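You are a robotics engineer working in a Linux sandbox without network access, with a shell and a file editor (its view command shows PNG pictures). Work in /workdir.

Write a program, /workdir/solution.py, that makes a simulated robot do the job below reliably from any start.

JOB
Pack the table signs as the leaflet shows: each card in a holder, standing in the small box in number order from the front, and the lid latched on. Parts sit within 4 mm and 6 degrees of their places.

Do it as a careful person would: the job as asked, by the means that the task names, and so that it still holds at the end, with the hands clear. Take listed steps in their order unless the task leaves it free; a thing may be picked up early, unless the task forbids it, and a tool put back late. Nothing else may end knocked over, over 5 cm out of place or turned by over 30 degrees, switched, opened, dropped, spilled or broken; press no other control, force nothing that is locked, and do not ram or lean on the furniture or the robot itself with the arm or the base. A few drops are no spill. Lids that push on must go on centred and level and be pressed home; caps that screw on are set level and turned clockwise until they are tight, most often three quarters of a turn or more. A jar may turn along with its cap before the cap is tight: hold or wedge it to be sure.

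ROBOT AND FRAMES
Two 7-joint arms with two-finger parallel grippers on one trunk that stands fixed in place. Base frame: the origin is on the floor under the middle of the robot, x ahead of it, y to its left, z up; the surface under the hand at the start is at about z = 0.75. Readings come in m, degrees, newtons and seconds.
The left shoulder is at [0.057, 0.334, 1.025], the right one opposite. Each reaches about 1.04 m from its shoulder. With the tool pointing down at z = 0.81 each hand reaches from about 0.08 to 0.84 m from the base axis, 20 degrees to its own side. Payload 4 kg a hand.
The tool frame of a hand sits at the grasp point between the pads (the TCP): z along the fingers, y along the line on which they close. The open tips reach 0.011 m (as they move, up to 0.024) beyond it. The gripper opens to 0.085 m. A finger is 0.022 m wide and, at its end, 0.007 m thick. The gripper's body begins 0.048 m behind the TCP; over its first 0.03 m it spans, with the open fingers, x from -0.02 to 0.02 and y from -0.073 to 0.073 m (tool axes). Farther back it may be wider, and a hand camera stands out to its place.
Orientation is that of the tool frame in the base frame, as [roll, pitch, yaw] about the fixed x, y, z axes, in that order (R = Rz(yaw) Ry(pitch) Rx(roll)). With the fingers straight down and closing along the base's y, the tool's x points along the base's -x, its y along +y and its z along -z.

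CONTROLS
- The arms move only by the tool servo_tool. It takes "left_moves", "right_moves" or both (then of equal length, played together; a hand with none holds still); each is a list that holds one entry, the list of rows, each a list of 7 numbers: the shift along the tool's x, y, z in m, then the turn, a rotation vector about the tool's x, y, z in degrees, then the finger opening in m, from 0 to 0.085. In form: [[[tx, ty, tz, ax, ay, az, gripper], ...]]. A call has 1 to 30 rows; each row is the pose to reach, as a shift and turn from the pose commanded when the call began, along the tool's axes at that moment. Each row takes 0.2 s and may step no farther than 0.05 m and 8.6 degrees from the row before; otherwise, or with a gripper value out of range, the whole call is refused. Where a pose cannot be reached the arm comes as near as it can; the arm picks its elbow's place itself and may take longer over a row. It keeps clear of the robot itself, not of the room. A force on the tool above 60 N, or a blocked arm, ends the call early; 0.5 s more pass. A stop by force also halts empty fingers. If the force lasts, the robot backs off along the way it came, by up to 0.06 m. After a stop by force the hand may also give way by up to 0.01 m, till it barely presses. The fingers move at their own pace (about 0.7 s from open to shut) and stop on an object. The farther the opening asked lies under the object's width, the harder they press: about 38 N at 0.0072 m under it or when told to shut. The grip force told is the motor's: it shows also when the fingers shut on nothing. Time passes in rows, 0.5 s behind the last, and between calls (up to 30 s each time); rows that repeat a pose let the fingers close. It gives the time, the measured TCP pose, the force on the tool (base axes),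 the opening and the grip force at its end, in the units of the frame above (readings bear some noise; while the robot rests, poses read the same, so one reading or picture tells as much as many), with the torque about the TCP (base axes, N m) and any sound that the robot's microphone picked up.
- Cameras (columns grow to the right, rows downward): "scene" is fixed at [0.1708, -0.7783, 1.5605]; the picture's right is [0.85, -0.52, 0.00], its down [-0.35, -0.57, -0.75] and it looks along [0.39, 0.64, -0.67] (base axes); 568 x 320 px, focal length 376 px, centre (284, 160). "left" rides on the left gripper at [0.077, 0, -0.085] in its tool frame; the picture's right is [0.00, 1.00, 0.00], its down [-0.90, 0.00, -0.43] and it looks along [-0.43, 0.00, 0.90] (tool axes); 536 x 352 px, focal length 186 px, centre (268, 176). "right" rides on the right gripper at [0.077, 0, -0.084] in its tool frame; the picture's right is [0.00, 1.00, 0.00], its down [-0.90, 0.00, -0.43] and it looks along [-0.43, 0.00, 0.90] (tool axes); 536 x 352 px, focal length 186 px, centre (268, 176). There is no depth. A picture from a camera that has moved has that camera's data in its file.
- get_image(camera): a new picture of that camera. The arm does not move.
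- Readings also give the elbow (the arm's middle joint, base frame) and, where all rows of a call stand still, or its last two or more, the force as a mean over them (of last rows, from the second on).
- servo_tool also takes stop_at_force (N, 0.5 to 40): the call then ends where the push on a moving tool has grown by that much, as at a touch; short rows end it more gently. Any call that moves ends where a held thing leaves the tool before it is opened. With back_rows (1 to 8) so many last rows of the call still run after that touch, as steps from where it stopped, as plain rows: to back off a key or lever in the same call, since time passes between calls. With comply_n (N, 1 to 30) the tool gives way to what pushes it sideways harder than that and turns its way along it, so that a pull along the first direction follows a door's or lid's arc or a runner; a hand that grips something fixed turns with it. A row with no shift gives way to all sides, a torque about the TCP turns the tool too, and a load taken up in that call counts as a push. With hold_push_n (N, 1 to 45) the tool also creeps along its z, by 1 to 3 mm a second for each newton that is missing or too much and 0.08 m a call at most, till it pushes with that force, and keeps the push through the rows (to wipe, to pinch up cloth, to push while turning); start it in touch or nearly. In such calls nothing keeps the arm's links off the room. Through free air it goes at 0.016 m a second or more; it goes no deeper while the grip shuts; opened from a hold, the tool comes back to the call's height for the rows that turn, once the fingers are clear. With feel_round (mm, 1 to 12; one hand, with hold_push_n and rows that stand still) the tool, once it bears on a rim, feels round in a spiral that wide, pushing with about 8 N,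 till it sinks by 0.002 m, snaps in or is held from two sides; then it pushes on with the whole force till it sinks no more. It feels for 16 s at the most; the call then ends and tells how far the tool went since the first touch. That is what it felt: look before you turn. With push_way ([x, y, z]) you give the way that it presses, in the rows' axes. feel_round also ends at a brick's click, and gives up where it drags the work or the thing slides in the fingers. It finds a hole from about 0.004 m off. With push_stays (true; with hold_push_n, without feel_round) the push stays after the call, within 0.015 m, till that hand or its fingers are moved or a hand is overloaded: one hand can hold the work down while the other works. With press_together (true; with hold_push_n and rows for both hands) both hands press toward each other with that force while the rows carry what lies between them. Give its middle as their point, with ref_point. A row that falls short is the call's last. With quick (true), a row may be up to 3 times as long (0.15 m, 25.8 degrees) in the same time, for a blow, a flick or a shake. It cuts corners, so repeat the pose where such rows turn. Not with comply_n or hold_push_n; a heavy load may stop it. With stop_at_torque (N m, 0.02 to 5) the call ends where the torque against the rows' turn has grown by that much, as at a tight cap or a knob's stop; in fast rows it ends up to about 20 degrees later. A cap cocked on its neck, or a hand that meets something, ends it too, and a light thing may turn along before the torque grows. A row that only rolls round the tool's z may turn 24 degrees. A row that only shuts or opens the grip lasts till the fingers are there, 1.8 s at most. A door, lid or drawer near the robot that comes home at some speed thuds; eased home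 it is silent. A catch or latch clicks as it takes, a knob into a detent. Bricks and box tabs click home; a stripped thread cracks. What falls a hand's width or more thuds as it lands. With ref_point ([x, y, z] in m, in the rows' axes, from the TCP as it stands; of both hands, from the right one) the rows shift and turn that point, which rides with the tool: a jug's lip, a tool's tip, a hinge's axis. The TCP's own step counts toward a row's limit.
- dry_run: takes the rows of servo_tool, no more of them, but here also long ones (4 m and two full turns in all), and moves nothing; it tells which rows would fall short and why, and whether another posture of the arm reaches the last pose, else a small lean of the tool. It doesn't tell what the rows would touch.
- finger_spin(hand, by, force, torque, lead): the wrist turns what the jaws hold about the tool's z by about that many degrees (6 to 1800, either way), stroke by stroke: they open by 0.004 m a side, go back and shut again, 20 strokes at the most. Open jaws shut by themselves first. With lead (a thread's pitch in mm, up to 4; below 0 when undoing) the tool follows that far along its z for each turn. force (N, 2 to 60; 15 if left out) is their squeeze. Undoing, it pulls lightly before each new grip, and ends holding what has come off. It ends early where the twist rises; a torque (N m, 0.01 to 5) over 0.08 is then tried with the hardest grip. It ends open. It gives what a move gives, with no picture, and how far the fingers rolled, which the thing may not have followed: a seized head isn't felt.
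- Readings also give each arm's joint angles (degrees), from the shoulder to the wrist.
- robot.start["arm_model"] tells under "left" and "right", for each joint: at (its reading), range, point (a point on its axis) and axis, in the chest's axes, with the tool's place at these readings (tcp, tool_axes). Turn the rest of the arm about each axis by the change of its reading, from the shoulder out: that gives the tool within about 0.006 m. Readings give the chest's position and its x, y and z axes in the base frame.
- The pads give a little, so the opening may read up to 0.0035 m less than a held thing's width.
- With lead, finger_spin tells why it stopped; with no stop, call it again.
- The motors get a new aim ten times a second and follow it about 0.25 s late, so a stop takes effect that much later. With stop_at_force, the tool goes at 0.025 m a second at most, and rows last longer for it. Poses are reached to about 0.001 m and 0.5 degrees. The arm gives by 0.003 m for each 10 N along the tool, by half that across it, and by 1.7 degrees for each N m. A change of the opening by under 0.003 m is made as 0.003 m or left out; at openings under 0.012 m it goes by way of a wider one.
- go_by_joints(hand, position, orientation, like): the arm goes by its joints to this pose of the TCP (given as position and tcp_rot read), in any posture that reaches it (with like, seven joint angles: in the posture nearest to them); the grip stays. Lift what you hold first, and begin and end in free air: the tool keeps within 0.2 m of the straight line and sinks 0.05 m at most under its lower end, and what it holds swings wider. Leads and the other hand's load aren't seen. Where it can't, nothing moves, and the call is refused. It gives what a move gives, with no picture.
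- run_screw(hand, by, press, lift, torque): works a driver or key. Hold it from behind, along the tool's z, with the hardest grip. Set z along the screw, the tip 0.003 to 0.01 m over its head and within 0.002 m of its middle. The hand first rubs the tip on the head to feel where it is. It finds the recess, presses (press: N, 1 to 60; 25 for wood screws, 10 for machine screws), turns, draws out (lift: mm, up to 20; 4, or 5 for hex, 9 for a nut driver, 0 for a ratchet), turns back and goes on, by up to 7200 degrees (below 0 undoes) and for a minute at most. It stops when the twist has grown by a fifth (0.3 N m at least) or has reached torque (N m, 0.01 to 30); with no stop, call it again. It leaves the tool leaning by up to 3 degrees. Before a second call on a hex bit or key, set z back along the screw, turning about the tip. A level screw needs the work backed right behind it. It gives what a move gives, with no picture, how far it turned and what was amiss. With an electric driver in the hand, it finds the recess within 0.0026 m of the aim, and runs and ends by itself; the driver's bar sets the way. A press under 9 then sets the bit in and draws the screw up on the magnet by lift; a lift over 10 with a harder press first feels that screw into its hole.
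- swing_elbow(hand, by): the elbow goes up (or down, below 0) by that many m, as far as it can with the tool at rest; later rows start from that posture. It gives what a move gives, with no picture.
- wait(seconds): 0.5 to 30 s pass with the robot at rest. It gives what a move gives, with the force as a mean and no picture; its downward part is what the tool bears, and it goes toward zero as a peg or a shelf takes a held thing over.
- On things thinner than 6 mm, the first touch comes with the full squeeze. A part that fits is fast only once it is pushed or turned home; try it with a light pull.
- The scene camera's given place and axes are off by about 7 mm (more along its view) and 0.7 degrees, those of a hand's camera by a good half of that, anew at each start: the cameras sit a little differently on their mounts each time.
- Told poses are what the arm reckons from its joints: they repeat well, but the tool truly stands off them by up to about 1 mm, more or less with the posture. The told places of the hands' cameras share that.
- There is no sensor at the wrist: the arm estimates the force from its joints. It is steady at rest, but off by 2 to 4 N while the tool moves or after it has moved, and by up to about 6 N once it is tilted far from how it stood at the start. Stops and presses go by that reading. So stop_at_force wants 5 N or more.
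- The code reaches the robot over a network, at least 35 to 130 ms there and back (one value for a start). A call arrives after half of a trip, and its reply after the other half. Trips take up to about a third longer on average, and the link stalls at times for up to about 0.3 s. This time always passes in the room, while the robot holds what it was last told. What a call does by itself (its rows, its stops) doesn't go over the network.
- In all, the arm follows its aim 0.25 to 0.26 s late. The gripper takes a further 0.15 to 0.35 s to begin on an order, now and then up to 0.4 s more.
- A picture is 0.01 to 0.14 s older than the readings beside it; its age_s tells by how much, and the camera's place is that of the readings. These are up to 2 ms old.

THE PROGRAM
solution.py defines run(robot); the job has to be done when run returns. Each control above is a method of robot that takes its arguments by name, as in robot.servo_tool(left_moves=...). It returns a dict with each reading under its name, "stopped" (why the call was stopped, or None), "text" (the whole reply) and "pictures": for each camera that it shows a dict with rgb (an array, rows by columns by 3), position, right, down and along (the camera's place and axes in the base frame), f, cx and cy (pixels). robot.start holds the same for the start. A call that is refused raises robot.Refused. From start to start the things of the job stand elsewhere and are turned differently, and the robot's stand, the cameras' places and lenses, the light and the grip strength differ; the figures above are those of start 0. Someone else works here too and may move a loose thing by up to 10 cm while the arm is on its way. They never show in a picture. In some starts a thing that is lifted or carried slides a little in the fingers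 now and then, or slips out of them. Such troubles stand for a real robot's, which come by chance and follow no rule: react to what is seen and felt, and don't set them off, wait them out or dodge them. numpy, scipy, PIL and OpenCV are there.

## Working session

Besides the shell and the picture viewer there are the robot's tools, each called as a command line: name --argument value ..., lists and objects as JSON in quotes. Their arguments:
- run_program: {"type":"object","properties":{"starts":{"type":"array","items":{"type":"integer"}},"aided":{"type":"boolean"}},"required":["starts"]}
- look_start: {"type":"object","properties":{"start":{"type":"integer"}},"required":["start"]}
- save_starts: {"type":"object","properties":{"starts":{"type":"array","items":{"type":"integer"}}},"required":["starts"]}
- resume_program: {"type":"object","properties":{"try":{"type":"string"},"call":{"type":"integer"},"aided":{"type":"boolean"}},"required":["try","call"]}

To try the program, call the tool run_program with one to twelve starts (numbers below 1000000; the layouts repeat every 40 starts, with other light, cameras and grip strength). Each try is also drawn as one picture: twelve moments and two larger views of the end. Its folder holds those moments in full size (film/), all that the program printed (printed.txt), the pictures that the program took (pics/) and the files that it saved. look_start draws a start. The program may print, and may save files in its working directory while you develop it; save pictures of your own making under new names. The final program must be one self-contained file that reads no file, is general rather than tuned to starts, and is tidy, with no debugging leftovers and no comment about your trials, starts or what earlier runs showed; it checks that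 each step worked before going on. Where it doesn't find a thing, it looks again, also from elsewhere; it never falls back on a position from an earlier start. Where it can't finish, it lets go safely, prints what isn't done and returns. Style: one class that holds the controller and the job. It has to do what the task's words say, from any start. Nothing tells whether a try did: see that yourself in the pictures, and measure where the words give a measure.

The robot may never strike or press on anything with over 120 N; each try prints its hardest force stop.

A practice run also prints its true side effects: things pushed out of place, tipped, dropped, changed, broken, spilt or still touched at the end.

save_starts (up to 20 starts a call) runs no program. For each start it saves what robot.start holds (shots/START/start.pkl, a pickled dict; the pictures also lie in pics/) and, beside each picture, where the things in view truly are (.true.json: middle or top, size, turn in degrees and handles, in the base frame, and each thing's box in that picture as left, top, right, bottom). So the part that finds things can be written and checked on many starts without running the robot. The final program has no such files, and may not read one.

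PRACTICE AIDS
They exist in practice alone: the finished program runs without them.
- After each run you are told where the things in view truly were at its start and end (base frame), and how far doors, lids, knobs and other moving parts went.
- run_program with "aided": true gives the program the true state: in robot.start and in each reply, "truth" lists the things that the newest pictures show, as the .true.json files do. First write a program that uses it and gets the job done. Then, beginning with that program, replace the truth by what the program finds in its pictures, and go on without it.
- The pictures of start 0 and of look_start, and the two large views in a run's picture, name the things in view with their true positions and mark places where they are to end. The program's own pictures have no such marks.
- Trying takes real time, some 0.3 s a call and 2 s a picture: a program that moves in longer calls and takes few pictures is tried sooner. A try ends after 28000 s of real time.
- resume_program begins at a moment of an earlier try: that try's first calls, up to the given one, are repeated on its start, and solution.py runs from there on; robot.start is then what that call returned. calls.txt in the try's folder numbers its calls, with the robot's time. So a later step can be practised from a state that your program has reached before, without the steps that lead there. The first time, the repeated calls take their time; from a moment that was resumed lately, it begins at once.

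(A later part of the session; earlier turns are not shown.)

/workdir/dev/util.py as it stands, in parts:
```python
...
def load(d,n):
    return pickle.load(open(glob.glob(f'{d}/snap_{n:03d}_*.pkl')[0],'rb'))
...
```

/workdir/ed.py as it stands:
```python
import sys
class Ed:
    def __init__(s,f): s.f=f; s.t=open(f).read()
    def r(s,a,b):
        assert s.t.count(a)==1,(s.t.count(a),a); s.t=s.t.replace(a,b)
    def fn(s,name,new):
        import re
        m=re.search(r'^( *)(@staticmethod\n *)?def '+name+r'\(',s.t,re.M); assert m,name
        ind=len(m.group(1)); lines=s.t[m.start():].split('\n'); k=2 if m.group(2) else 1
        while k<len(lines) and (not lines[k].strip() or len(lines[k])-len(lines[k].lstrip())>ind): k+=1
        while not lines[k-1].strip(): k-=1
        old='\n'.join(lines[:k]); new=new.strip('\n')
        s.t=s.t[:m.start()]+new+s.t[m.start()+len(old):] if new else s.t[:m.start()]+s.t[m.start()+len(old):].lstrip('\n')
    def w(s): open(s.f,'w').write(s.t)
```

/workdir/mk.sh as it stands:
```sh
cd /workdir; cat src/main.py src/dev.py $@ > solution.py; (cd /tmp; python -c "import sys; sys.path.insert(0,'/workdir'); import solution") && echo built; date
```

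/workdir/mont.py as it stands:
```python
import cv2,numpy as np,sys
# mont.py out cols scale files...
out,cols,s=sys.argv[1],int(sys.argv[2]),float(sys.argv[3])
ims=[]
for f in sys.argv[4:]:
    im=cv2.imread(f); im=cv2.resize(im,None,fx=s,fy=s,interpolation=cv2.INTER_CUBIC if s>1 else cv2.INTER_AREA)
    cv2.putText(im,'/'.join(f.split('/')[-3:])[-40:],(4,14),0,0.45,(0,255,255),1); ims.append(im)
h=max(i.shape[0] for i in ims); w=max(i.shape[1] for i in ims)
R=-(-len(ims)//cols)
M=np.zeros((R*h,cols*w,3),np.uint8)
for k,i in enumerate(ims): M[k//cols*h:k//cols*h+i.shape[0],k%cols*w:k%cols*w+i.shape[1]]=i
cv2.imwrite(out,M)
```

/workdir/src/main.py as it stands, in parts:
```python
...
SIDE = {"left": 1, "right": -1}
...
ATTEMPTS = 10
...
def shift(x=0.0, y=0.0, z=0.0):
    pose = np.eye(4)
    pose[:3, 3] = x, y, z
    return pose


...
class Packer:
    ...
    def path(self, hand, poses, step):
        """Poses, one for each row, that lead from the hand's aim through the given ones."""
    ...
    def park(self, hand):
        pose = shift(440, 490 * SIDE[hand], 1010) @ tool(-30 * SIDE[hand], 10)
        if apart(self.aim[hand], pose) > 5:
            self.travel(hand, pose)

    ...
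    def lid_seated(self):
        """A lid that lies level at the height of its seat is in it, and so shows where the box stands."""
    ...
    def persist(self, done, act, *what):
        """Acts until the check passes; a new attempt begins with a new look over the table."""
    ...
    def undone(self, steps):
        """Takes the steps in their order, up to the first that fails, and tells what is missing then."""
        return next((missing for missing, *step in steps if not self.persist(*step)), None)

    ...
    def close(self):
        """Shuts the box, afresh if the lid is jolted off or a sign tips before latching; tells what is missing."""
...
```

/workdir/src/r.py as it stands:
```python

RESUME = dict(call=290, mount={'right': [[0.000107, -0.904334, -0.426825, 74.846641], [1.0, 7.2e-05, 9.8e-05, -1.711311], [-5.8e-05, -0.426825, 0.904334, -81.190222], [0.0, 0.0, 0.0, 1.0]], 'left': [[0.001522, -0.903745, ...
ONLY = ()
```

```bash
cd /workdir/runs/108_start170; grep -n "lid\|latch\|push\|call 2[5-9]" log.txt | sed -n 1,60p | cut -c1-220; echo; cd ../108_start171; head -c 2500 printed.txt
```

```text
7:    shut right 7.3 call 27
107: 58 latch_raised  BOX       pale   q 0.73 step [ 0.2 -0.2 -0.7  0.   0.  -0. ] err [ 0.1 -0.1 -0.7] yaw -0.3 tilt 0
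108: 59 see_latch     BOX       pale   q 0.68 step [-0.  0.  0.  0.  0.  0.] err [-0.  -0.3 -0.7] yaw -0.3 tilt 0
109: 59 latch left 158 true [157.8]
110: 61 latch_raised  BOX       pale   q 0.76 step [ 0.2 -0.1 -0.6  0.   0.  -0.1] err [ 0.1  0.3 -0.6] yaw -0.5 tilt 0
111: 62 see_latch     BOX       pale   q 0.66 step [-0.  -0.1  0.   0.   0.  -0. ] err [ 0.5  0.8 -0.6] yaw -0.4 tilt 0
112: 62 latch left 66 true [66.7]
113: 64 latch_raised  BOX       pale   q 0.74 step [-0.   0.  -0.1  0.   0.  -0. ] err [-0.   0.3 -0.1] yaw -0.3 tilt 0
114: 65 see_latch     BOX       pale   q 0.63 step [-0.  -0.1  0.   0.   0.  -0. ] err [ 0.2 -0.2 -0.1] yaw -0.3 tilt 0
115: 65 latch right 154 true [157.7]
116: 67 latch_raised  BOX       pale   q 0.71 step [-0.   0.   0.1  0.   0.   0. ] err [-0.1 -0.4  0.1] yaw -0.4 tilt 0
117: 68 see_latch     BOX       pale   q 0.60 step [ 0.1  0.   0.   0.   0.  -0. ] err [-0.2  0.4  0.1] yaw -0.4 tilt 0
118: 68 latch right 64 true [66.0]
119: 70 lid_seated    LID       pale   q 0.35 step [ 2.8  0.3 -9.3 -2.4 -2.4 -0.9] err [258.1  14.5  63.6] yaw -8.0 tilt 0
120: 71 take_lid      LID       pale   q 0.82 step [-0.1  0.  -0.6  0.   0.   0.1] err [-0.1 -0.  -0.6] yaw 0.2 tilt 0
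121:    shut right 15.7 call 267
122: 72 put_lid_on    BOX       pale   q 0.57 step [-0.1  0.   0.2  0.   0.  -0. ] err [-0.  -0.7  0.2] yaw -0.3 tilt 0
123: 72 put_lid_on    BOX       pale   q 0.67 step [-0. -0.  0.  0.  0.  0.] err [ 0.1 -0.4  0. ] yaw -0.4 tilt 0
124: 72 put_lid_on    LID       pale   q 0.62 step [-1.  -0.5  0.7 -0.   2.   0.9] err [ 0.1 -1.2  0.5] yaw 0.4 tilt 0
126: 74 lid_seated    LID       pale   q 0.61 step [ 0.3  0.1 -1.3  0.1  0.1  0.4] err [-0.2 -0.1  0.7] yaw 0.1 tilt 0
127: 74 lid_seated    LID       pale   q 0.61 step [ 0.3  0.1 -1.2  0.1 -0.   0.4] err [-0.2 -0.1  0.8] yaw 0.0 tilt 0
128: 75 see_latch     SHUT_BOX  pale   q 0.52 step [ 0.1  0.   0.   0.   0.  -0.1] err [ 0.7 -1.4  0. ] yaw -1.1 tilt 0
129: 75 latch right 62 true [66.0]
130: 76 see_latch     SHUT_BOX  pale   q 0.69 step [-0.  -0.1  0.   0.   0.  -0. ] err [ 1.2 -0.6  0. ] yaw -0.4 tilt 0
131: 76 latch left 72 true [66.7]
132:    call 285 t 499.5 shut_latches ['heard: click'] 
133:    push 285 [ -2.7  11.8  -1.2 113.6  93. ] [  -0.   -12.3   -2.1 -112.    93.8]
134:    push 286 [ -3.4  16.3  -1.  112.9  92.8] [  -0.2  -17.8   -2.4 -112.2   93.8]
135:    call 287 t 501.5 shut_latches ['heard: click'] stopped in row 2 (left hand): the force on the tool passed its limit at 60 N (the rea
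136: 78 lid_seated    LID       pale   q 0.31 step [  1.8  -1.1 -11.   -5.9  -0.3   0. ] err [-183.1  -67.8   16.1] yaw -24.1 tilt 31
137:SURVEY call 296 t 517.3 picture 79
139: 84 lid_seated    LID       pale   q 0.32 step [  6.   -3.4 -15.2  -5.   -1.6  -1.2] err [-177.3  -73.4   16.6] yaw -25.6 tilt 31
142: 90 lid_seated    LID       pale   q 0.33 step [  2.   -3.9 -11.9  -5.4  -0.7   0.6] err [-183.4  -68.3   16.9] yaw -23.8 tilt 31
145: 96 lid_seated    LID       pale   q 0.34 step [  6.   -1.2 -14.6  -5.   -0.9  -2. ] err [-176.4  -74.2   14.9] yaw -25.9 tilt 31
148:102 lid_seated    LID       pale   q 0.32 step [  6.   -3.1 -14.8  -5.   -1.   -1.5] err [-176.8  -74.1   15.2] yaw -25.8 tilt 31
151:108 lid_seated    LID       pale   q 0.33 step [  5.9  -1.3 -14.6  -5.2  -0.9  -2. ] err [-176.9  -74.4   14.7] yaw -25.8 tilt 31
154:114 lid_seated    LID       pale   q 0.32 step [ 3.1 -2.6 -9.7 -2.7 -2.1 -0.8] err [-180.4  -71.6   26.6] yaw -25.1 tilt 31
157:120 lid_seated    LID       pale   q 0.32 step [  6.   -1.2 -15.1  -4.8  -1.6  -1.7] err [-176.7  -74.6   16.9] yaw -25.8 tilt 31
160:126 lid_seated    LID       pale   q 0.32 step [  1.5  -3.7 -14.3  -5.5  -3.3   1.2] err [-184.3  -66.6   22.9] yaw -23.2 tilt 31
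163:132 lid_seated    LID       pale   q 0.31 step [ 3.2 -2.5 -8.8 -2.6 -1.7 -0.7] err [-180.4  -71.    26.4] yaw -25.0 tilt 31
166:139 take_lid      LID       pale   q 0.77 step [-0.3  0.1 -0.8  0.  -0.   0.2] err [ 0.2  0.4 -1. ] yaw -0.5 tilt 31
173:149 latch_raised  BOX       pale   q 0.78 step [ 0.2 -0.2 -0.8  0.   0.  -0. ] err [ 0.2 -0.2 -0.8] yaw -0.5 tilt 0
174:150 see_latch     BOX       pale   q 0.68 step [ 0.  -0.1  0.   0.   0.   0.1] err [ 0.2 -0.5 -0.8] yaw -0.6 tilt 0
175:150 latch left -2 true [-0.0]
176:152 latch_raised  BOX       pale   q 0.74 step [ 0.3 -0.3 -0.7  0.   0.  -0. ] err [ 0.1  0.2 -0.7] yaw 0.4 tilt 0
177:153 see_latch     BOX       pale   q 0.64 step [0.1 0.  0.  0.  0.  0. ] err [ 0.6 -0.1 -0.7] yaw 0.4 tilt 0
178:153 latch left 48 true [52.3]
179:155 latch_raised  BOX       pale   q 0.73 step [ 0.  0. -0.  0.  0.  0.] err [-0.1 -0.5 -0. ] yaw 0.4 tilt 0
180:156 see_latch     BOX       pale   q 0.62 step [ 0. -0.  0.  0.  0. -0.] err [-0.6  0.5 -0. ] yaw 0.5 tilt 0
181:156 latch right -2 true [-0.0]
182:158 latch_raised  BOX       pale   q 0.71 step [-0.   0.   0.1  0.   0.   0. ] err [-0.1 -0.5  0.1] yaw 0.4 tilt 0
183:159 see_latch     BOX       pale   q 0.61 step [-0. -0.  0.  0.  0. -0.] err [-0.7 -0.8  0.1] yaw 0.5 tilt 0
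184:159 latch right 54 true [55.7]
185:161 lid_seated    LID       pale   q 0.25 step [-5.3  0.7 -7.9  3.9 -2.5 -0.7] err [264.6 -16.2  65. ] yaw -2.5 tilt 0
186:162 take_lid      LID       pale   q 0.82 step [ 0.   0.  -0.6  0.   0.   0.1] err [ 0.   0.2 -0.6] yaw 0.4 tilt 0
188:163 put_lid_on    BOX       pale   q 0.55 step [-0.1 -0.1  0.3  0.   0.  -0.1] err [-0.3 -0.7  0.3] yaw 0.4 tilt 0
189:163 put_lid_on    BOX       pale   q 0.67 step [-0.  -0.   0.2  0.   0.   0. ] err [-0.2 -0.7  0.2] yaw 0.4 tilt 0
190:163 put_lid_on    LID       pale   q 0.61 step [-0.4 -0.4 -4.1 -0.   2.1  0.9] err [-0.6 -0.2  0.3] yaw 1.2 tilt 0
192:165 lid_seated    LID       pale   q 0.62 step [ 0.   0.1 -1.  -0.1  0.  -0.4] err [-0.3  0.1  1. ] yaw -0.3 tilt 0
193:165 lid_seated    LID       pale   q 0.62 step [-0.   0.  -1.  -0.   0.  -0.5] err [-0.3  0.   1. ] yaw -0.3 tilt 0

  (call 8, picture 0)
  (call 102, picture 25)
Trouble: the right hand did not get a proper grip.
  (call 273, picture 77)
  high touch seat 9.1 call 299
  MISS release right [ 6.6 -3.6  6.1  0.5  0.2  0. ] [667.  -98.2 921.1  -0.3   3.1 100.1] [ 12.  58. -34.  44.  31.  86.  65.] call 304
  (call 308, picture 87)
  high touch seat 16.2 call 333
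  MISS release right [-0.9  1.7  4.7  0.  -0.   0. ] [671.8 -98.6 922.5  -0.2  -0.1 100.2] [  8.  60. -41.  42.  35.  87.  65.] call 338
  (call 342, picture 97)
  high touch seat 10.8 call 367
  MISS release right [4.6 1.2 5.6 0.5 0.3 0.1] [668.8 -95.8 921.5   0.    0.3 100.2] [  9.  61. -45.  41.  38.  88.  64.] call 372
  (call 376, picture 107)
  high touch seat 17.0 call 401
  (call 409, picture 117)
  high touch seat 11.3 call 434
  MISS release right [ 5.4 -2.1  5.9  0.   0.  -0. ] [ 654.5 -101.   922.1   -0.3   -0.4  101.4] [  6.  57. -44.  50.  36.  83.  63.] call 439
  (call 443, picture 127)
  high touch seat 15.5 call 468
  MISS release right [ 1.7 -1.9  6.5  0.  -0.1 -0. ] [ 654.3 -103.6  920.9   -0.2    3.3  101.8] [  7.  58. -46.  49.  41.  86.  61.] call 473
  (call 477, picture 137)
  high touch seat 12.2 call 502
  MISS release right [ 6.3 -4.9  6.9  0.5  0.3 -0.6] [ 650.8 -114.3  921.5   -0.6    1.9  100.8] [  6.  56. -43.  53.  36.  82.  62.] call 507
  (call 511, picture 147)
  high touch seat 12.0 call 536
  MISS release right [ 1.8 -1.7  6.6  0.4  0.2 -0.5] [ 649.8 -123.5  921.5   -0.6    0.3  102.6] [  2.  56. -47.  54.  38.  82.  64.] call 541
  (call 545, picture 157)
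  high touch seat 15.0 call 570
  MISS release right [ 5.5 -3.8  5.8  0.4  0.2 -0.5] [ 644.6 -122.7  920.9   -0.2    3.5  102.1] [  4.  57. -49.  54.  42.  84.  60.] call 575
  (call 579, picture 167)
  MISS put_back right [  2.9   7.4 -18.7  -0.8   0.8   0.5] [ 696.8 -302.3  823.8    0.2   -0.2   17.8] [-10.  58. -30.  56.  27.  70.   1.] call 601
  high touch put_back 56.5 call 602
  (call 609, picture 176)
Trouble: stopped in row 20 (right hand): the force on the tool passed its limit at 60 N (the readings are from after the stop); the commanded pose is now the measured one.
  (call 630, picture 183)
  MISS put_back right [  3.6   4.5 -19.3  -0.5   1.    0.7] [ 696.5 -302.1  824.1   -0.3    0.1   17.9] [-11.  60. -36.  56.  33.  72.  -2.] call 642
  high touch put_back 57.4 call 643
Trouble: the lid is not to be seen.
  (call 650, picture 189)
Trouble: the lid is not where it was seen.
  (call 665, picture 196)
  MISS put_
```

```bash
cd /workdir/runs/108_start171; grep -n "lid\|latch\|push\|set down" log.txt | sed -n 1,50p | cut -c1-220
```

```text
12:    set down [ 0.3 -0.7  0.3  0.1  0.2 -0.3]
27:    set down [ 0.3 -0.9 -0.2  0.  -0.2  0.1]
42:    set down [0.7 0.6 0.8 0.1 0.  0.2]
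55:    set down [ 0.1  0.5  0.5  0.2 -0.1 -0. ]
72:    set down [ 0.5 -0.5  0.4 -0.  -0.   0.1]
122: 64 latch_raised  BOX       pale   q 0.76 step [ 0.  -0.1 -0.2  0.   0.  -0. ] err [-0.8  0.1 -0.2] yaw 0.1 tilt 0
123: 65 see_latch     BOX       pale   q 0.58 step [ 0. -0.  0.  0.  0.  0.] err [-2.1 -0.1 -0.2] yaw -0.1 tilt 0
124: 65 latch left 158 true [157.8]
125: 67 latch_raised  BOX       pale   q 0.78 step [ 0.1 -0.2 -0.7  0.   0.  -0. ] err [-0.8  0.  -0.7] yaw 0.1 tilt 0
126: 68 see_latch     BOX       pale   q 0.59 step [-0.1  0.   0.   0.   0.  -0. ] err [-1.7 -1.3 -0.7] yaw -0.0 tilt 0
127: 68 latch left 62 true [65.4]
128: 70 latch_raised  BOX       pale   q 0.68 step [-0.   0.1 -0.6  0.   0.   0. ] err [-0.9 -0.9 -0.6] yaw 0.2 tilt 0
129: 71 see_latch     BOX       pale   q 0.64 step [-0.  0.  0.  0.  0.  0.] err [-1.   0.6 -0.6] yaw 0.3 tilt 0
130: 71 latch right 158 true [157.7]
131: 73 latch_raised  BOX       pale   q 0.71 step [-0.  -0.1 -0.4  0.   0.   0.1] err [-1.  -0.2 -0.4] yaw 0.1 tilt 0
132: 74 see_latch     BOX       pale   q 0.67 step [ 0.  0.  0.  0.  0. -0.] err [-0.7 -1.4 -0.4] yaw 0.1 tilt 0
133: 74 latch right 66 true [66.1]
134: 76 lid_seated    LID       pale   q 0.34 step [ -1.1  -0.7 -12.6  -5.8   2.8  -0.5] err [297.3 -25.8  82.6] yaw -10.4 tilt 0
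135: 77 take_lid      LID       pale   q 0.81 step [-0.   0.1  0.2  0.   0.  -0.1] err [-0.9 -0.1  0.2] yaw 0.0 tilt 0
139: 83 lid_seated    LID       pale   q 0.38 step [  5.9  -3.7 -10.6  -3.3  -1.8   0.4] err [202.8   5.9  66.5] yaw -11.0 tilt 0
140: 84 take_lid      LID       pale   q 0.76 step [-0.3 -0.1 -1.6  0.   0.  -0.1] err [-1.5  0.2 -1.6] yaw -0.2 tilt 0
142: 85 put_lid_on    BOX       pale   q 0.62 step [ 0.3  0.1 -0.6  0.   0.   0.1] err [-0.5 -1.8 -0.6] yaw 0.1 tilt 0
143: 85 put_lid_on    BOX       pale   q 0.68 step [ 0.   0.3 -0.6  0.   0.  -0. ] err [-0.8 -1.  -0.6] yaw 0.2 tilt 0
144: 85 put_lid_on    LID       pale   q 0.59 step [-1.6  0.8 -6.  -0.   1.2 -0.2] err [-2.5  1.1 -7.4] yaw -0.2 tilt 2
146:    set down [-0.  -0.8  9.1 -0.1  0.4  0.2]
147: 87 lid_seated    LID       pale   q 0.48 step [ 1.1 -0.3 12.3 -2.1  6.   0.8] err [-1.2  0.2  2.1] yaw 0.8 tilt 7
150: 93 lid_seated    LID       pale   q 0.49 step [ 0.8  1.3 11.3  1.5  6.  -0.7] err [-1.1  1.   1. ] yaw -0.4 tilt 7
151: 94 take_lid      LID       pale   q 0.81 step [-0.2  0.  -0.5  0.   0.  -0.1] err [-1.1  1.  -0.8] yaw 0.4 tilt 7
153: 95 put_lid_on    BOX       pale   q 0.65 step [ 0.2 -0.1 -0.7  0.   0.   0.2] err [-1.1 -0.8 -0.7] yaw 0.3 tilt 0
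154: 95 put_lid_on    BOX       pale   q 0.47 step [ 0.   0.1 -0.3  0.   0.   0.1] err [-0.5 -0.8 -0.3] yaw 0.4 tilt 0
155: 95 put_lid_on    LID       pale   q 0.61 step [ 0.2 -0.1 -1.8 -0.  -0.5 -0.4] err [ 0.2 -0.1 -2.4] yaw -0.4 tilt 0
157:    set down [-0.1  0.3 16.2  0.2 -0.1  0.2]
158: 97 lid_seated    LID       pale   q 0.48 step [-0.3  1.5  9.5 -0.1  6.  -0. ] err [-1.8  1.1 -0.8] yaw 0.1 tilt 7
161:103 lid_seated    LID       pale   q 0.52 step [-0.3  0.8  9.7 -0.2  6.  -0. ] err [-1.5  1.  -0.5] yaw 0.1 tilt 7
162:104 take_lid      LID       pale   q 0.83 step [-0.1  0.1 -0.7  0.   0.  -0.2] err [-0.8  0.5 -0.7] yaw -0.0 tilt 7
164:105 put_lid_on    BOX       pale   q 0.65 step [ 0.2 -0.3 -0.8  0.   0.   0.3] err [-1.3 -0.9 -0.8] yaw 0.1 tilt 0
165:105 put_lid_on    BOX       pale   q 0.47 step [ 0.1 -0.1  0.2  0.   0.  -0. ] err [-0.   1.   0.2] yaw 0.3 tilt 0
166:105 put_lid_on    LID       pale   q 0.64 step [ 0.6  0.3 -2.  -0.  -0.4  0. ] err [-0.9  1.2 -3. ] yaw -0.1 tilt 0
168:    set down [ 1.2 -0.5 10.8 -0.2  0.2  0.2]
169:107 lid_seated    LID       pale   q 0.49 step [ 0.   1.2  9.  -0.2  6.  -0.3] err [-1.9  1.3 -1.3] yaw 0.1 tilt 7
172:113 lid_seated    LID       pale   q 0.52 step [ 0.2  1.   9.1 -0.   6.  -0.2] err [-1.4  1.1 -1.2] yaw -0.2 tilt 7
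173:114 take_lid      LID       pale   q 0.78 step [-0.1 -0.  -0.4  0.   0.   0. ] err [-0.4  0.6 -1.2] yaw -0.3 tilt 7
175:115 put_lid_on    BOX       pale   q 0.69 step [ 0.  -0.   0.3  0.   0.   0. ] err [-0.1 -1.8  0.3] yaw 0.3 tilt 0
176:115 put_lid_on    LID       pale   q 0.64 step [-0.5 -0.2 -1.4 -0.  -0.3  0.1] err [-0.5 -0.4 -2.1] yaw 0.3 tilt 0
178:    set down [ 0.3  0.  17.   0.1  0.4 -0.1]
180:117 lid_seated    LID       pale   q 0.48 step [ 5.9 -1.3  6.7  0.8  6.  -0.1] err [ 0.7 -0.6 -3.3] yaw 0.1 tilt 7
183:123 lid_seated    LID       pale   q 0.42 step [-4.5  5.8 10.9  0.8  4.7 -1.9] err [-0.8  0.   0.7] yaw 2.6 tilt 7
184:124 take_lid      LID       pale   q 0.81 step [-0.1  0.1 -0.6 -0.   0.   0. ] err [-0.6  0.7 -1.1] yaw -0.5 tilt 7
186:125 put_lid_on    BOX       pale   q 0.70 step [-0.1  0.1 -0.6  0.   0.  -0.1] err [-0.4 -0.5 -0.6] yaw -0.2 tilt 0
187:125 put_lid_on    BOX       pale   q 0.52 step [-0.1 -0.  -0.7  0.   0.   0.1] err [ 0.3 -0.6 -0.7] yaw -0.1 tilt 0
```

```bash
cd /workdir/runs/108_start171; sed -n 135,148p log.txt | cut -c1-220; ls v_07[7-9]* v_08[3-7]* v_093* v_094*| grep png; cd /workdir; python mont.py v/a.png 3 1 runs/108_start171/v_077_*.png runs/108_start171/v_084_*.png runs/108_start171/v_085_*.png runs/108_start171/v_086_*.png runs/108_start171/v_087_*.png runs/108_start171/v_095_*.png; python - <<'EOF'
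import pickle,glob,numpy as np
for k in (76,77,83,84,85,87,93,95,97):
    f=glob.glob(f'/workdir/runs/108_start171/v_{k:03d}_*.pkl')[0]
    d=pickle.load(open(f,'rb'))
    print(k,d['call'],[(t['name'][:12],t['centre'],t.get('yaw'),t.get('tilt'),t.get('now')) for t in d['truth'] if 'lid' in t['name'] or 'latch' in t['name'] or 'small clear' in t['name']])
EOF
```

```text
 77 take_lid      LID       pale   q 0.81 step [-0.   0.1  0.2  0.   0.  -0.1] err [-0.9 -0.1  0.2] yaw 0.0 tilt 0
    shut right 0.0 call 271
SURVEY call 273 t 494.5 picture 78
 81 survey        EDGE      bright q 1.16 step [49.2  0.   0.   0.   0.  -0.1]
 83 lid_seated    LID       pale   q 0.38 step [  5.9  -3.7 -10.6  -3.3  -1.8   0.4] err [202.8   5.9  66.5] yaw -11.0 tilt 0
 84 take_lid      LID       pale   q 0.76 step [-0.3 -0.1 -1.6  0.   0.  -0.1] err [-1.5  0.2 -1.6] yaw -0.2 tilt 0
    shut right 15.7 call 292
 85 put_lid_on    BOX       pale   q 0.62 step [ 0.3  0.1 -0.6  0.   0.   0.1] err [-0.5 -1.8 -0.6] yaw 0.1 tilt 0
 85 put_lid_on    BOX       pale   q 0.68 step [ 0.   0.3 -0.6  0.   0.  -0. ] err [-0.8 -1.  -0.6] yaw 0.2 tilt 0
 85 put_lid_on    LID       pale   q 0.59 step [-1.6  0.8 -6.  -0.   1.2 -0.2] err [-2.5  1.1 -7.4] yaw -0.2 tilt 2
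    call 299 t 547.0 set_down [] stopped in row 4 (right hand): the force on the tool changed by as much as was asked;
    set down [-0.  -0.8  9.1 -0.1  0.4  0.2]
 87 lid_seated    LID       pale   q 0.48 step [ 1.1 -0.3 12.3 -2.1  6.   0.8] err [-1.2  0.2  2.1] yaw 0.8 tilt 7
SURVEY call 308 t 573.2 picture 88
v_077_take_lid.png
v_078_survey.png
v_079_survey.png
v_083_lid_seated.png
v_084_take_lid.png
v_085_put_lid_on.png
v_086_lid_seated.png
v_087_lid_seated.png
v_093_lid_seated.png
v_094_take_lid.png
76 266 [('small clear ', [0.671, -0.1, 0.797], -82.0, 0, None), ('lid with the', [0.686, -0.395, 0.769], 18.0, 0, None), ('right latch ', [0.688, -0.22, 0.83], None, None, 66.1), ('left latch o', [0.654, 0.021, 0.831], None, None, 65.4)]
77 268 [('small clear ', [0.671, -0.1, 0.797], -82.0, 0, None), ('lid with the', [0.686, -0.395, 0.769], 18.0, 0, None), ('right latch ', [0.688, -0.22, 0.83], None, None, 66.1)]
83 287 [('small clear ', [0.671, -0.099, 0.797], -82.0, 0, None), ('lid with the', [0.698, -0.302, 0.769], 18.0, 0, None), ('right latch ', [0.688, -0.22, 0.83], None, None, 66.1), ('left latch o', [0.653, 0.021, 0.831], None, None, 65.4)]
84 289 [('small clear ', [0.671, -0.099, 0.797], -82.0, 0, None), ('lid with the', [0.698, -0.302, 0.769], 18.0, 0, None), ('right latch ', [0.688, -0.22, 0.83], None, None, 66.1), ('left latch o', [0.653, 0.021, 0.831], None, None, 65.4)]
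85 296 [('small clear ', [0.671, -0.099, 0.797], -82.0, 0, None), ('lid with the', [0.669, -0.098, 0.896], 98.0, 2, None), ('right latch ', [0.687, -0.208, 0.839], None, None, 10.8), ('left latch o', [0.653, 0.021, 0.831], None, None, 65.1)]
87 308 [('small clear ', [0.671, -0.105, 0.797], -80.0, 0, None), ('lid with the', [0.668, -0.1, 0.862], 100.0, 7, None), ('right latch ', [0.69, -0.213, 0.839], None, None, 8.6), ('left latch o', [0.65, 0.015, 0.831], None, None, 65.2)]
93 321 [('small clear ', [0.671, -0.105, 0.797], -80.0, 0, None), ('lid with the', [0.668, -0.1, 0.862], 100.0, 7, None), ('right latch ', [0.69, -0.213, 0.839], None, None, 8.6), ('left latch o', [0.65, 0.015, 0.831], None, None, 65.2)]
95 330 [('small clear ', [0.67, -0.105, 0.797], -80.0, 0, None), ('lid with the', [0.668, -0.105, 0.895], 100.0, 0, None), ('right latch ', [0.69, -0.213, 0.839], None, None, 8.6), ('left latch o', [0.648, 0.015, 0.831], None, None, 65.3)]
97 342 [('small clear ', [0.671, -0.104, 0.797], -80.0, 0, None), ('lid with the', [0.672, -0.099, 0.862], 100.0, 7, None), ('right latch ', [0.69, -0.212, 0.839], None, None, 8.6), ('left latch o', [0.649, 0.015, 0.831], None, None, 65.6)]
```

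View /workdir/v/a.png

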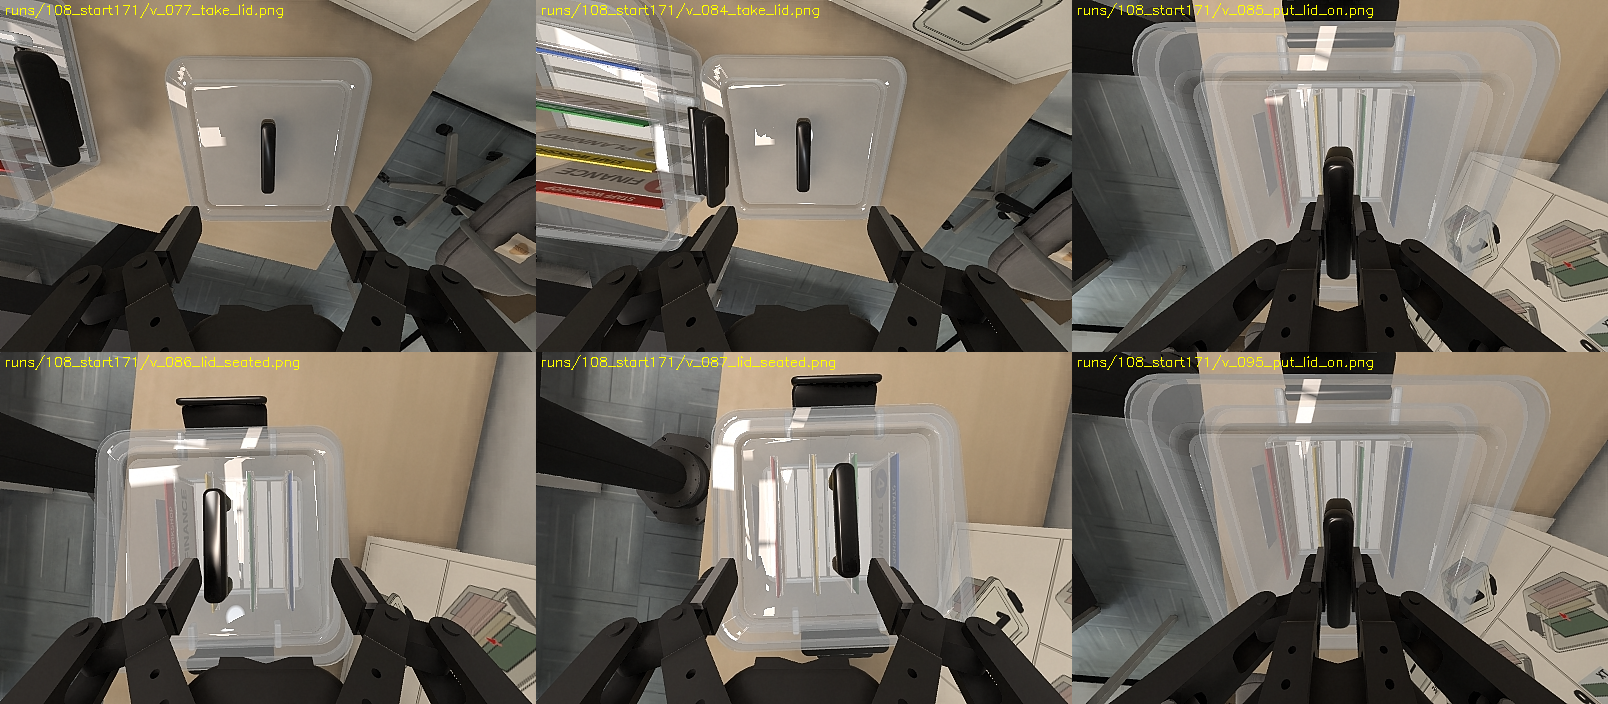

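```bash
cd /workdir; cat > p/k1.py <<'EOF'
import glob,re,sys,pickle,numpy as np
rows=[]
for d in sorted(glob.glob('/workdir/runs/*_start*')):
    n=int(d.split('/')[-1][:3])
    if n<int(sys.argv[1]): continue
    try: L=open(d+'/log.txt').read().split('\n')
    except: continue
    if not any('SURVEY call 8 ' in l or 'SURVEY call 9 ' in l for l in L[:2]): continue
    out=[];seen=False
    for l in L:
        if 'shut_latches' in l and 'call' in l:
            out.append('C'*l.count('click')+('!'+l.split('(')[1][0] if 'stopped' in l else '')); seen=True
        elif l.strip().startswith('push'):
            v=[float(x) for x in re.findall(r'-?\d+\.?\d*',l)]
            out.append(f"{v[2]:.0f}/{-v[7]:.0f}@{v[4]:.0f},{-v[9]:.0f}"); seen=True
        elif seen: break
    if out: print(d.split('/')[-1].replace('_start',':'),' '.join(out))
EOF
python p/k1.py 80
```

```text
090:143 C 19/11@113,113 C 22/16@112,111 0/-0@147,147
090:144 16/16@113,114 21/18@113,114 25/23@113,114 C 29/26@112,112 33/31@111,113 C 36/34@110,113 -0/-0@130,131
090:145 CC 19/14@111,113
090:146 CC 16/17@112,111
090:147 CC 11/14@110,112
090:148 14/12@114,114 CC 17/15@112,111
090:149 18/20@114,113 CC 22/21@112,112
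090:150 16/15@114,114 CC 20/19@111,113 -5/-2@147,147
090:151 C 14/15@113,113 21/19@113,113 C 23/25@111,113
098:152 CC 18/14@112,111
098:153 C 14/16@112,114 20/20@112,113 C 25/24@112,112
098:154 C 16/13@113,112 C 20/18@112,111
098:155 C 15/14@113,113 21/19@113,113 26/24@112,113 32/30@112,113 36/34@112,113 41/38@112,113 C!l
098:156 C 16/11@114,112 C 20/17@112,112
098:157 C 15/17@112,114 21/22@111,114 C 26/25@110,112
098:158 CC 18/13@111,112
098:159 CC 16/15@110,113
107:160 C 16/11@114,112 22/19@113,112 28/26@113,113 C 30/29@110,113
108:170 C 12/12@114,112 16/18@113,112 C!l
108:172 20/14@113,114 C 22/18@111,114 28/24@111,114 34/28@111,113 C 35/33@110,112
108:173 14/15@114,114 CC 17/18@112,111
108:174 13/13@114,114 CC 14/16@111,112
108:175 15/14@115,113 C 18/16@114,112 C 22/21@113,111
108:176 C 11/15@113,114 16/18@113,114 21/23@112,114 C 24/24@112,112
108:177 17/17@112,115 23/22@112,115 CC 28/25@110,113
108:178 C 14/16@114,111 20/21@114,110 26/27@114,110 C!r
108:179 15/18@113,114 19/22@113,114 C 22/25@112,112 29/30@112,112 C 31/33@110,112
```

```bash
cd /workdir; cat > p/k2.py <<'EOF'
import glob,re,sys,pickle,numpy as np
np.set_printoptions(precision=1,suppress=True)
def rel(d):
    T={t['name'][:9]:t for t in d['truth'] or []}
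    if 'lid with ' not in T or 'small cle' not in T: return None
    b,l=T['small cle'],T['lid with ']
    a=np.radians(b['yaw']+90); R=np.array([[np.cos(a),np.sin(a)],[-np.sin(a),np.cos(a)]])
    return np.r_[R@(np.subtract(l['centre'],b['centre'])[:2]*1000),(l['centre'][2]-.85)*1000,(l['yaw']-b['yaw']+90)%180-90], np.array(b['centre'][:2])*1000, R
for d in sorted(glob.glob('/workdir/runs/*_start*')):
    n=int(d.split('/')[-1][:3])
    if n<int(sys.argv[1]): continue
    try: L=open(d+'/log.txt').read().split('\n')
    except: continue
    if not any('SURVEY call 8 ' in l or 'SURVEY call 9 ' in l for l in L[:2]): continue
    ev=[l for l in L if 'shut_latches' in l and 'call' in l]
    if not ev: continue
    c=int(ev[0].split()[1])
    P=[pickle.load(open(f,'rb')) for f in sorted(glob.glob(d+'/v_*lid_seated.pkl'))]
    try:
        a=rel([p for p in P if p['call']<c][-1]); b=rel([p for p in P if p['call']>c][1])
    except IndexError: continue
    if a is None or b is None: continue
    spike=''.join(l.split('(')[1][0] for l in ev[:3] if 'stopped' in l)
    if spike or abs(b[0]).max()>5 or len(sys.argv)>2: print(d.split('/')[-1],a[0],'->',b[0],'box',a[2]@(b[1]-a[1]),spike)
    else: print('.',end='')
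EOF
python p/k2.py 30; echo; python p/k2.py 90 all | grep -v '[lr]$' | cut -c1-80
```

```text
..073_start121 [-0.9 -1.1  0.   0. ] -> [-1.1  0.9  0.   0. ] box [ 2.1 -0.9] l
073_start122 [-0.4 -2.2  0.   0. ] -> [0.7 1.2 0.  0. ] box [4.1 0.2] r
.......074_start125 [ 1. -1.  0.  0.] -> [-1. -0.  0.  0.] box [ 5.  -1.9] l
074_start128 [1.  0.2 0.  0. ] -> [1.  0.2 0.  1. ] box [5.9 1.1] r
......074_start138 [ 0.5 -1.9  0.   0. ] -> [ 0.3 -1.   0.   0. ] box [ 2.2 -0.4] l
...............098_start155 [0. 0. 0. 0.] -> [0. 2. 0. 0.] box [ 5.  -1.9] l
..098_start158 [0. 0. 0. 0.] -> [ 84.4   2.1  11.  -25. ] box [ 0.9 -1.1] 
..108_start170 [ 0.1 -1.   0.   0. ] -> [-72.3 178.5 -31.   24. ] box [ 4.1 -0.6] l
......108_start178 [0.7 1.2 0.  1. ] -> [0. 0. 0. 0.] box [4.8 5.4] r
.
090_start143 [-1. -2.  0.  0.] -> [ 0.  1.  0. -2.] box [-0.1 -3. ] 
090_start144 [ 1. -1.  0.  0.] -> [-0.1 -2.   0.   0. ] box [ 1. -1.] 
090_start145 [0. 0. 0. 0.] -> [-0.2 -1.   0.   0. ] box [ 1.5 -2.4] 
090_start146 [-0.9 -1.1  0.   0. ] -> [-0.1  1.   0.   0. ] box [ 1.1 -0.9] 
090_start147 [1. 2. 0. 0.] -> [0. 2. 0. 0.] box [2. 1.] 
090_start148 [-2.  -0.2  0.   0. ] -> [-2.  -0.2  0.   0. ] box [0.9 1.1] 
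090_start149 [-1. -2.  0.  0.] -> [ 0. -2.  0.  0.] box [ 1. -2.] 
090_start150 [-1.  0.  0.  1.] -> [-1.  0.  0.  0.] box [ 1. -0.] 
090_start151 [-0.1 -1.   0.   0. ] -> [-0.1 -1.   0.   0. ] box [-0.1 -2. ] 
098_start152 [-0.1 -2.   0.   0. ] -> [-0.1 -2.   0.   0. ] box [ 0.9 -2.1] 
098_start153 [0. 0. 0. 0.] -> [-0.1  1.   0.   1. ] box [ 1.1 -0.9] 
098_start154 [ 1. -0.  0. -1.] -> [ 0.1  1.   0.  -1. ] box [-1.  0.] 
098_start156 [0. 0. 0. 1.] -> [0. 0. 0. 0.] box [1. 0.] 
098_start157 [ 1.  -0.1  0.   0. ] -> [-1.1 -0.9  0.   1. ] box [ 1.9 -1.1] 
098_start158 [0. 0. 0. 0.] -> [ 84.4   2.1  11.  -25. ] box [ 0.9 -1.1] 
098_start159 [0.2 1.  0.  0. ] -> [ 0.5 -2.2  0.   0. ] box [-0.2 -1. ] 
107_start160 [0. 0. 0. 0.] -> [ 1. -0.  0. -1.] box [-0. -1.] 
108_start172 [0. 0. 0. 0.] -> [-1.1 -0.9  0.   0. ] box [0. 0.] 
108_start173 [ 0.1 -1.   0.   0. ] -> [0. 0. 0. 0.] box [2.  0.3] 
108_start174 [-0.1 -1.   0.   0. ] -> [-0.1 -2.   0.   0. ] box [ 1.9 -2.1] 
108_start175 [1.  0.1 0.  0. ] -> [-1.1  0.9  0.   0. ] box [1.  0.1] 
108_start176 [ 0.9  1.1  0.  -1. ] -> [0.9 1.1 0.  0. ] box [1.  0.1] 
108_start177 [-0.7  1.2  0.   0. ] -> [-0.7  1.2  0.   0. ] box [ 1.  -0.3] 
108_start179 [0. 1. 0. 0.] -> [0. 0. 0. 0.] box [1. 1.] 
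```

```bash
cd /workdir; cat > /tmp/e1.py <<'EOF'
import sys; sys.path.insert(0,'/workdir')
from ed import Ed
e=Ed('/workdir/src/main.py')
e.r('''    def take_lid(self):
''','''    def off_box(self, lid):
        """A lid beside the box, drawn as far out as it takes to clear the latches."""
        away = (lid - self.box)[:2, 3]
        return shift(*away * (290 / norm(away) - 1)) @ lid if 150 < norm(away) < 290 else lid

    def take_lid(self):
''')
e.r('''        self.origin["right"] = self.lid = lid if self.lid is None else self.lid
        aside = lid if self.covered else shift(-30, -25) @ lid
''','''        self.origin["right"] = self.lid = self.off_box(lid if self.lid is None else self.lid)
        aside = lid if self.covered else self.off_box(shift(-30, -25) @ lid)
''')
e.r('''    def persist(self, done, act, *what):
''','''    def persist(self, done, act, *what, attempts=ATTEMPTS):
''')
e.r('''        for self.attempt in range(ATTEMPTS):
            try:
                if lost:''','''        for self.attempt in range(attempts):
            try:
                if lost:''')
e.fn('closing','''    def preparing(self):
        yield "the lid lies askew", self.box_open, self.take_lid_off
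        yield "a sign leans in its bay", self.signs_upright, self.right_sign
        for hand in SIDE:
            yield f"the {hand} latch is not raised", self.latch_raised, self.set_latch, hand
''')
e.fn('close','''    def close(self):
        """Shuts the box, afresh if the lid comes off or a sign tips before latching; tells what is missing."""
        def ready():
            return self.covered and (not self.leaning or min(self.latches.values()) < 36)

        for _ in range(ATTEMPTS):
            if not ready():
                missing = self.undone(self.preparing())
                if missing:
                    return missing
                self.persist(self.lid_seated, self.put_lid_on, attempts=1)
            if ready() and self.persist(self.latches_shut, self.shut_latches, attempts=2):
                return "a sign leans in its bay" if self.leaning else None
            self.overview = []
        return "the lid is not latched on"
''')
e.w()
EOF
python /tmp/e1.py; sed -n '/    def persist/,$p' src/main.py; cat rs.py
```

```text
    def persist(self, done, act, *what, attempts=ATTEMPTS):
        """Acts until the check passes; a new attempt begins with a new look over the table."""
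        lost = not self.overview
        for self.attempt in range(attempts):
            try:
                if lost:
                    self.survey()
                if self.held or not done(*what):
                    act(*what)
                    lost = not self.held
                    if self.held or not done(*what):
                        continue
                self.headroom = 0
                return True
            except (RuntimeError, self.robot.Refused) as trouble:
                print(f"Trouble: {trouble}.")
                lost = True
        return False

    def undone(self, steps):
        """Takes the steps in their order, up to the first that fails, and tells what is missing then."""
        return next((missing for missing, *step in steps if not self.persist(*step)), None)

    def filling(self):
        for colour in ("blue", "red", "yellow", "green"):
            yield f"the holder for the {colour} card is not in its bay", self.bay_filled, self.fill_bay, colour
        for colour in BAYS:
            yield f"the {colour} card is not in its holder", self.card_seated, self.insert_card, colour

    def preparing(self):
        yield "the lid lies askew", self.box_open, self.take_lid_off
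        yield "a sign leans in its bay", self.signs_upright, self.right_sign
        for hand in SIDE:
            yield f"the {hand} latch is not raised", self.latch_raised, self.set_latch, hand

    def close(self):
        """Shuts the box, afresh if the lid comes off or a sign tips before latching; tells what is missing."""
        def ready():
            return self.covered and (not self.leaning or min(self.latches.values()) < 36)

        for _ in range(ATTEMPTS):
            if not ready():
                missing = self.undone(self.preparing())
                if missing:
                    return missing
                self.persist(self.lid_seated, self.put_lid_on, attempts=1)
            if ready() and self.persist(self.latches_shut, self.shut_latches, attempts=2):
                return "a sign leans in its bay" if self.leaning else None
            self.overview = []
        return "the lid is not latched on"

    def run(self):
        for hand in SIDE:
            self.home(hand)
        missing = self.undone(self.filling()) or self.close()
        print(f"Not done: {missing}, nor what comes after that." if missing else "The signs are packed and latched in.")
        for finish, hand in [(self.put_back, hand) for hand in self.held] + [(self.park, hand) for hand in SIDE]:
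            try:
                finish(hand)
            except (RuntimeError, self.robot.Refused) as trouble:
                print(f"Trouble: {trouble}.")


def run(robot):
    Packer(robot).run()
"""rs.py RUN CALL [ONLY colours]: writes src/r.py with what the program knew at that call."""
import sys, glob, pickle
sys.path.insert(0, 'src')
from main import shift, turn, BAYS
run, call = sys.argv[1], int(sys.argv[2])
ds = [pickle.load(open(f, 'rb')) for f in sorted(glob.glob(f'runs/{run}/v_*.pkl'))]
mount = {d['hand']: d['mount'].round(6).tolist() for d in ds}
past = [d for d in ds if d['call'] <= call] or ds[:1]
d = past[-1]
last = {t['name'].split()[0]: t for e in past for t in e['truth'] or [] if 'table card' in t['name']}
cards = {k: shift(t['centre'][0] * 1000, t['centre'][1] * 1000, 756) @ turn('z', t['yaw']) for k, t in last.items() if t['tilt'] < 9 and abs(t['centre'][2] - .791) < .0015 and abs(t['yaw']) < 45}
L = lambda m: {k: v.round(6).tolist() for k, v in m.items()}
open('src/r.py', 'w').write(f"\nRESUME = dict(call={call}, mount={mount}, box={None if d['box'] is None else d['box'].round(6).tolist()}, slots={L(d['slots'])}, held={L(d['held'])}, cards={L(cards)})\nONLY = {tuple(sys.argv[3:])}\n")
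print(d['tag'], d['call'], list(d['slots']), list(d['held']), list(cards))
```

```bash
cd /workdir; cat src/x22.py; python rs.py 108_start171 273; cat > src/x27.py <<'EOF'
class X(Dev):
    def run(self):
        self.latches = {"left": 65, "right": 65}
        print(self.close())
        for hand in SIDE: self.park(hand)
EOF
sh mk.sh src/r.py src/x27.py
```

```text
class X(Dev):
    def filling(self):
        self.lid = LIDPLACE
        self.lid_seated(); print("leaning", self.leaning, self.covered)
        return []
take_lid 268 ['blue', 'red', 'yellow', 'green'] [] []
built
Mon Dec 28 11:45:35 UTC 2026
```

resume_program --try "108_start171" --call 273 --aided true

```text
start 171: the program ran to its end; ended at 622 s after 70 calls; force stops 1, the hardest at 60 N; side effects: none; picture: runs/109_start171/film.png
truly, at the start (base frame, m): small clear box middle [0.671, -0.1, 0.797], turned -82.0 degrees; lid with the black handle middle [0.686, -0.395, 0.769], turned 18.0 degrees; acrylic sign holder middle [0.543, 0.168, 0.781], turned -93.0 degrees; red table card middle [0.657, 0.337, 0.791], turned 6.0 degrees; acrylic sign holder middle [0.641, 0.119, 0.781], turned -102.0 degrees; yellow table card middle [0.663, 0.278, 0.791], turned 6.0 degrees; acrylic sign holder middle [0.715, 0.162, 0.781], turned -87.0 degrees; green table card middle [0.654, 0.367, 0.791], turned 6.0 degrees; acrylic sign holder middle [0.899, 0.064, 0.781], turned -61.0 degrees; blue table card middle [0.66, 0.304, 0.791], turned 6.0 degrees; left latch of the small box middle [0.655, 0.012, 0.81], turned to 158.0 degrees (shut 0.0, open 158.0); right latch of the small box middle [0.687, -0.212, 0.81], turned to 158.0 degrees (shut 0.0, open 158.0); card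 rack middle [0.659, 0.32, 0.76], turned 6.0 degrees; marker pack middle [0.615, 0.435, 0.759], turned -3.0 degrees
truly, at the end (base frame, m): small clear box middle [0.674, -0.099, 0.797], turned -82.0 degrees; lid with the black handle middle [0.674, -0.1, 0.85], turned 97.0 degrees; acrylic sign holder middle [0.652, -0.102, 0.785], turned -82.0 degrees; red table card middle [0.613, -0.107, 0.793], turned -83.0 degrees; acrylic sign holder middle [0.735, -0.092, 0.785], turned -83.0 degrees; yellow table card middle [0.652, -0.102, 0.793], turned -82.0 degrees; acrylic sign holder middle [0.613, -0.107, 0.785], turned -83.0 degrees; green table card middle [0.693, -0.095, 0.793], turned -83.0 degrees; acrylic sign holder middle [0.693, -0.096, 0.785], turned -83.0 degrees; blue table card middle [0.735, -0.092, 0.793], turned -83.0 degrees; brown kit box left front ear middle [0.567, 0.591, 0.751], turned to -0.0 degrees (shut 90.0, open 0.0); marker pack middle [0.615, 0.435, 0.759], turned -3.0 degrees; brown kit box inner wall middle [0.69, 0.531, 0.751], turned to -0.0 degrees (shut 90.0, open 0.0); brown kit box left side middle [0.567, 0.713, 0.751], turned to 0.0 degrees (shut 90.0, open 0.0); brown kit box wall top middle [0.69, 0.56, 0.751], turned to -0.0 degrees (shut 90.0, open 0.0); brown kit box front wall middle [0.69, 0.59, 0.751], turned to -0.0 degrees (shut 90.0, open 0.0)
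truly, parts that move: left latch of the small box turns from 0 (shut) to 158 (open) degrees: 158 at the start, -0 to 158 on the way, -0 at the end; right latch of the small box turns from 0 (shut) to 158 (open) degrees: 158 at the start, 6.3 to 158 on the way, 8.6 at the end; brown kit box inner wall turns from 90 (shut) to 0 (open) degrees: -0 at the start, -0 to -0 on the way, -0 at the end; brown kit box left front ear turns from 90 (shut) to 0 (open) degrees: -0 at the start, -0 to -0 on the way, -0 at the end; brown kit box left side turns from 90 (shut) to 0 (open) degrees: 0 at the start, 0 to 0 on the way, 0 at the end; brown kit box wall top turns from 90 (shut) to 0 (open) degrees: -0 at the start, -0 to -0 on the way, -0 at the end; brown kit box front wall turns from 90 (shut) to 0 (open) degrees: -0 at the start, -0 to -0 on the way, -0 at the end
  (call 273, picture 0)
None
t 621.5 calls 343 pictures 22
```

```bash
cd /workdir/runs/109_start171; tail -n 16 log.txt | cut -c1-250; tail -n 22 calls.txt | cut -c1-150; sed -n '/^def latch_angle/,/^def require/p' ../../src/main.py; grep -n "LATCH" ../../src/main.py
```

```text
    set down [-0.3 -0.6  2.9  0.  -0.1 -0. ]
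 16 lid_seated    LID       pale   q 0.62 step [-0.1  0.6 -1.4 -0.1  0.4  0.8] err [-1.   1.5  0.6] yaw 0.2 tilt 0
 16 lid_seated    LID       pale   q 0.62 step [-0.1  0.5 -1.5  0.   0.4  0.9] err [-1.   1.4  0.5] yaw 0.2 tilt 0
 17 see_latch     SHUT_BOX  pale   q 0.72 step [ 0.  0.  0.  0.  0. -0.] err [-0.5 -2.6  0. ] yaw 0.2 tilt 0
 17 latch right 64 true [66.1]
 18 see_latch     SHUT_BOX  pale   q 0.56 step [-0. -0.  0.  0.  0. -0.] err [-0.9 -0.1  0. ] yaw -0.4 tilt 0
 18 latch left 70 true [65.4]
    push 325 [  2.   17.4  -0.9 113.8  92.2] [  -2.   -15.     0.6 -114.1   93.4]
    push 326 [  1.3  22.7   1.3 113.   92.5] [  -2.   -19.6    0.6 -114.3   93.5]
    call 327 t 589.3 shut_latches ['heard: click'] stopped in row 2 (left hand): the force on the tool passed its limit at 60 N (the rea
    push 327 [  2.9   5.1  -0.2 112.6  93.6] [  -2.3   -1.1   -0.3 -114.1   93.3]
 20 lid_seated    LID       pale   q 0.60 step [-0.2  0.4 -1.1 -0.2  0.6  0.7] err [-0.4  0.4  0.9] yaw 0.3 tilt 0
 21 see_latch     SHUT_BOX  pale   q 0.70 step [-0.   0.   0.   0.   0.  -0.1] err [-0.5 -3.   0. ] yaw -0.6 tilt 0
 21 latch right 6 true [8.6]
 22 see_latch     SHUT_BOX  pale   q 0.53 step [ 0.1  0.   0.   0.   0.  -0. ] err [-1.3  1.4  0. ] yaw -0.6 tilt 0
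 22 latch left 8 true [-0.0]
322 576.8 s get_image
323 582.4 s servo_tool
324 582.5 s get_image
325 587.2 s servo_tool
326 588.3 s servo_tool
327 589.3 s servo_tool
328 593.0 s servo_tool
329 594.1 s servo_tool
330 597.6 s servo_tool
331 598.7 s servo_tool
332 600.8 s servo_tool
333 601.0 s get_image
334 602.8 s servo_tool
335 602.9 s get_image
336 606.4 s servo_tool
337 606.5 s get_image
338 611.6 s servo_tool
339 611.7 s get_image
340 613.0 s servo_tool
341 616.6 s servo_tool
342 617.6 s servo_tool
343 621.5 s servo_tool
def latch_angle(view, box, hand):
    """How far the black latch on that hand's side stands open, by its silhouette."""
    bright = view.rgb.max(2)
    dark = cv2.resize(np.clip(2.2 - 4 * bright / np.percentile(bright, 75), -1, 1), None, fx=3, fy=3)
    hinge = box @ turn("z", 90 - 90 * SIDE[hand]) @ shift(0, 107.5, 74)

    def darkness(angle):
        return dark[outline(inv(hinge @ turn("x", -angle)) @ view.camera, LATCH_CORNERS, dark.shape, 3) > 0].sum()

    return max(range(-6, 168, 2), key=darkness)


def require(condition, trouble):
227:LATCH_CORNERS = np.array([(38.5, -3, -1.5), (38.5, 2.5, -1.5), (37.5, -13, 29), (39, -1.5, 31), (21, 13, 23)])
398:        return dark[outline(inv(hinge @ turn("x", -angle)) @ view.camera, LATCH_CORNERS, dark.shape, 3) > 0].sum()
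```

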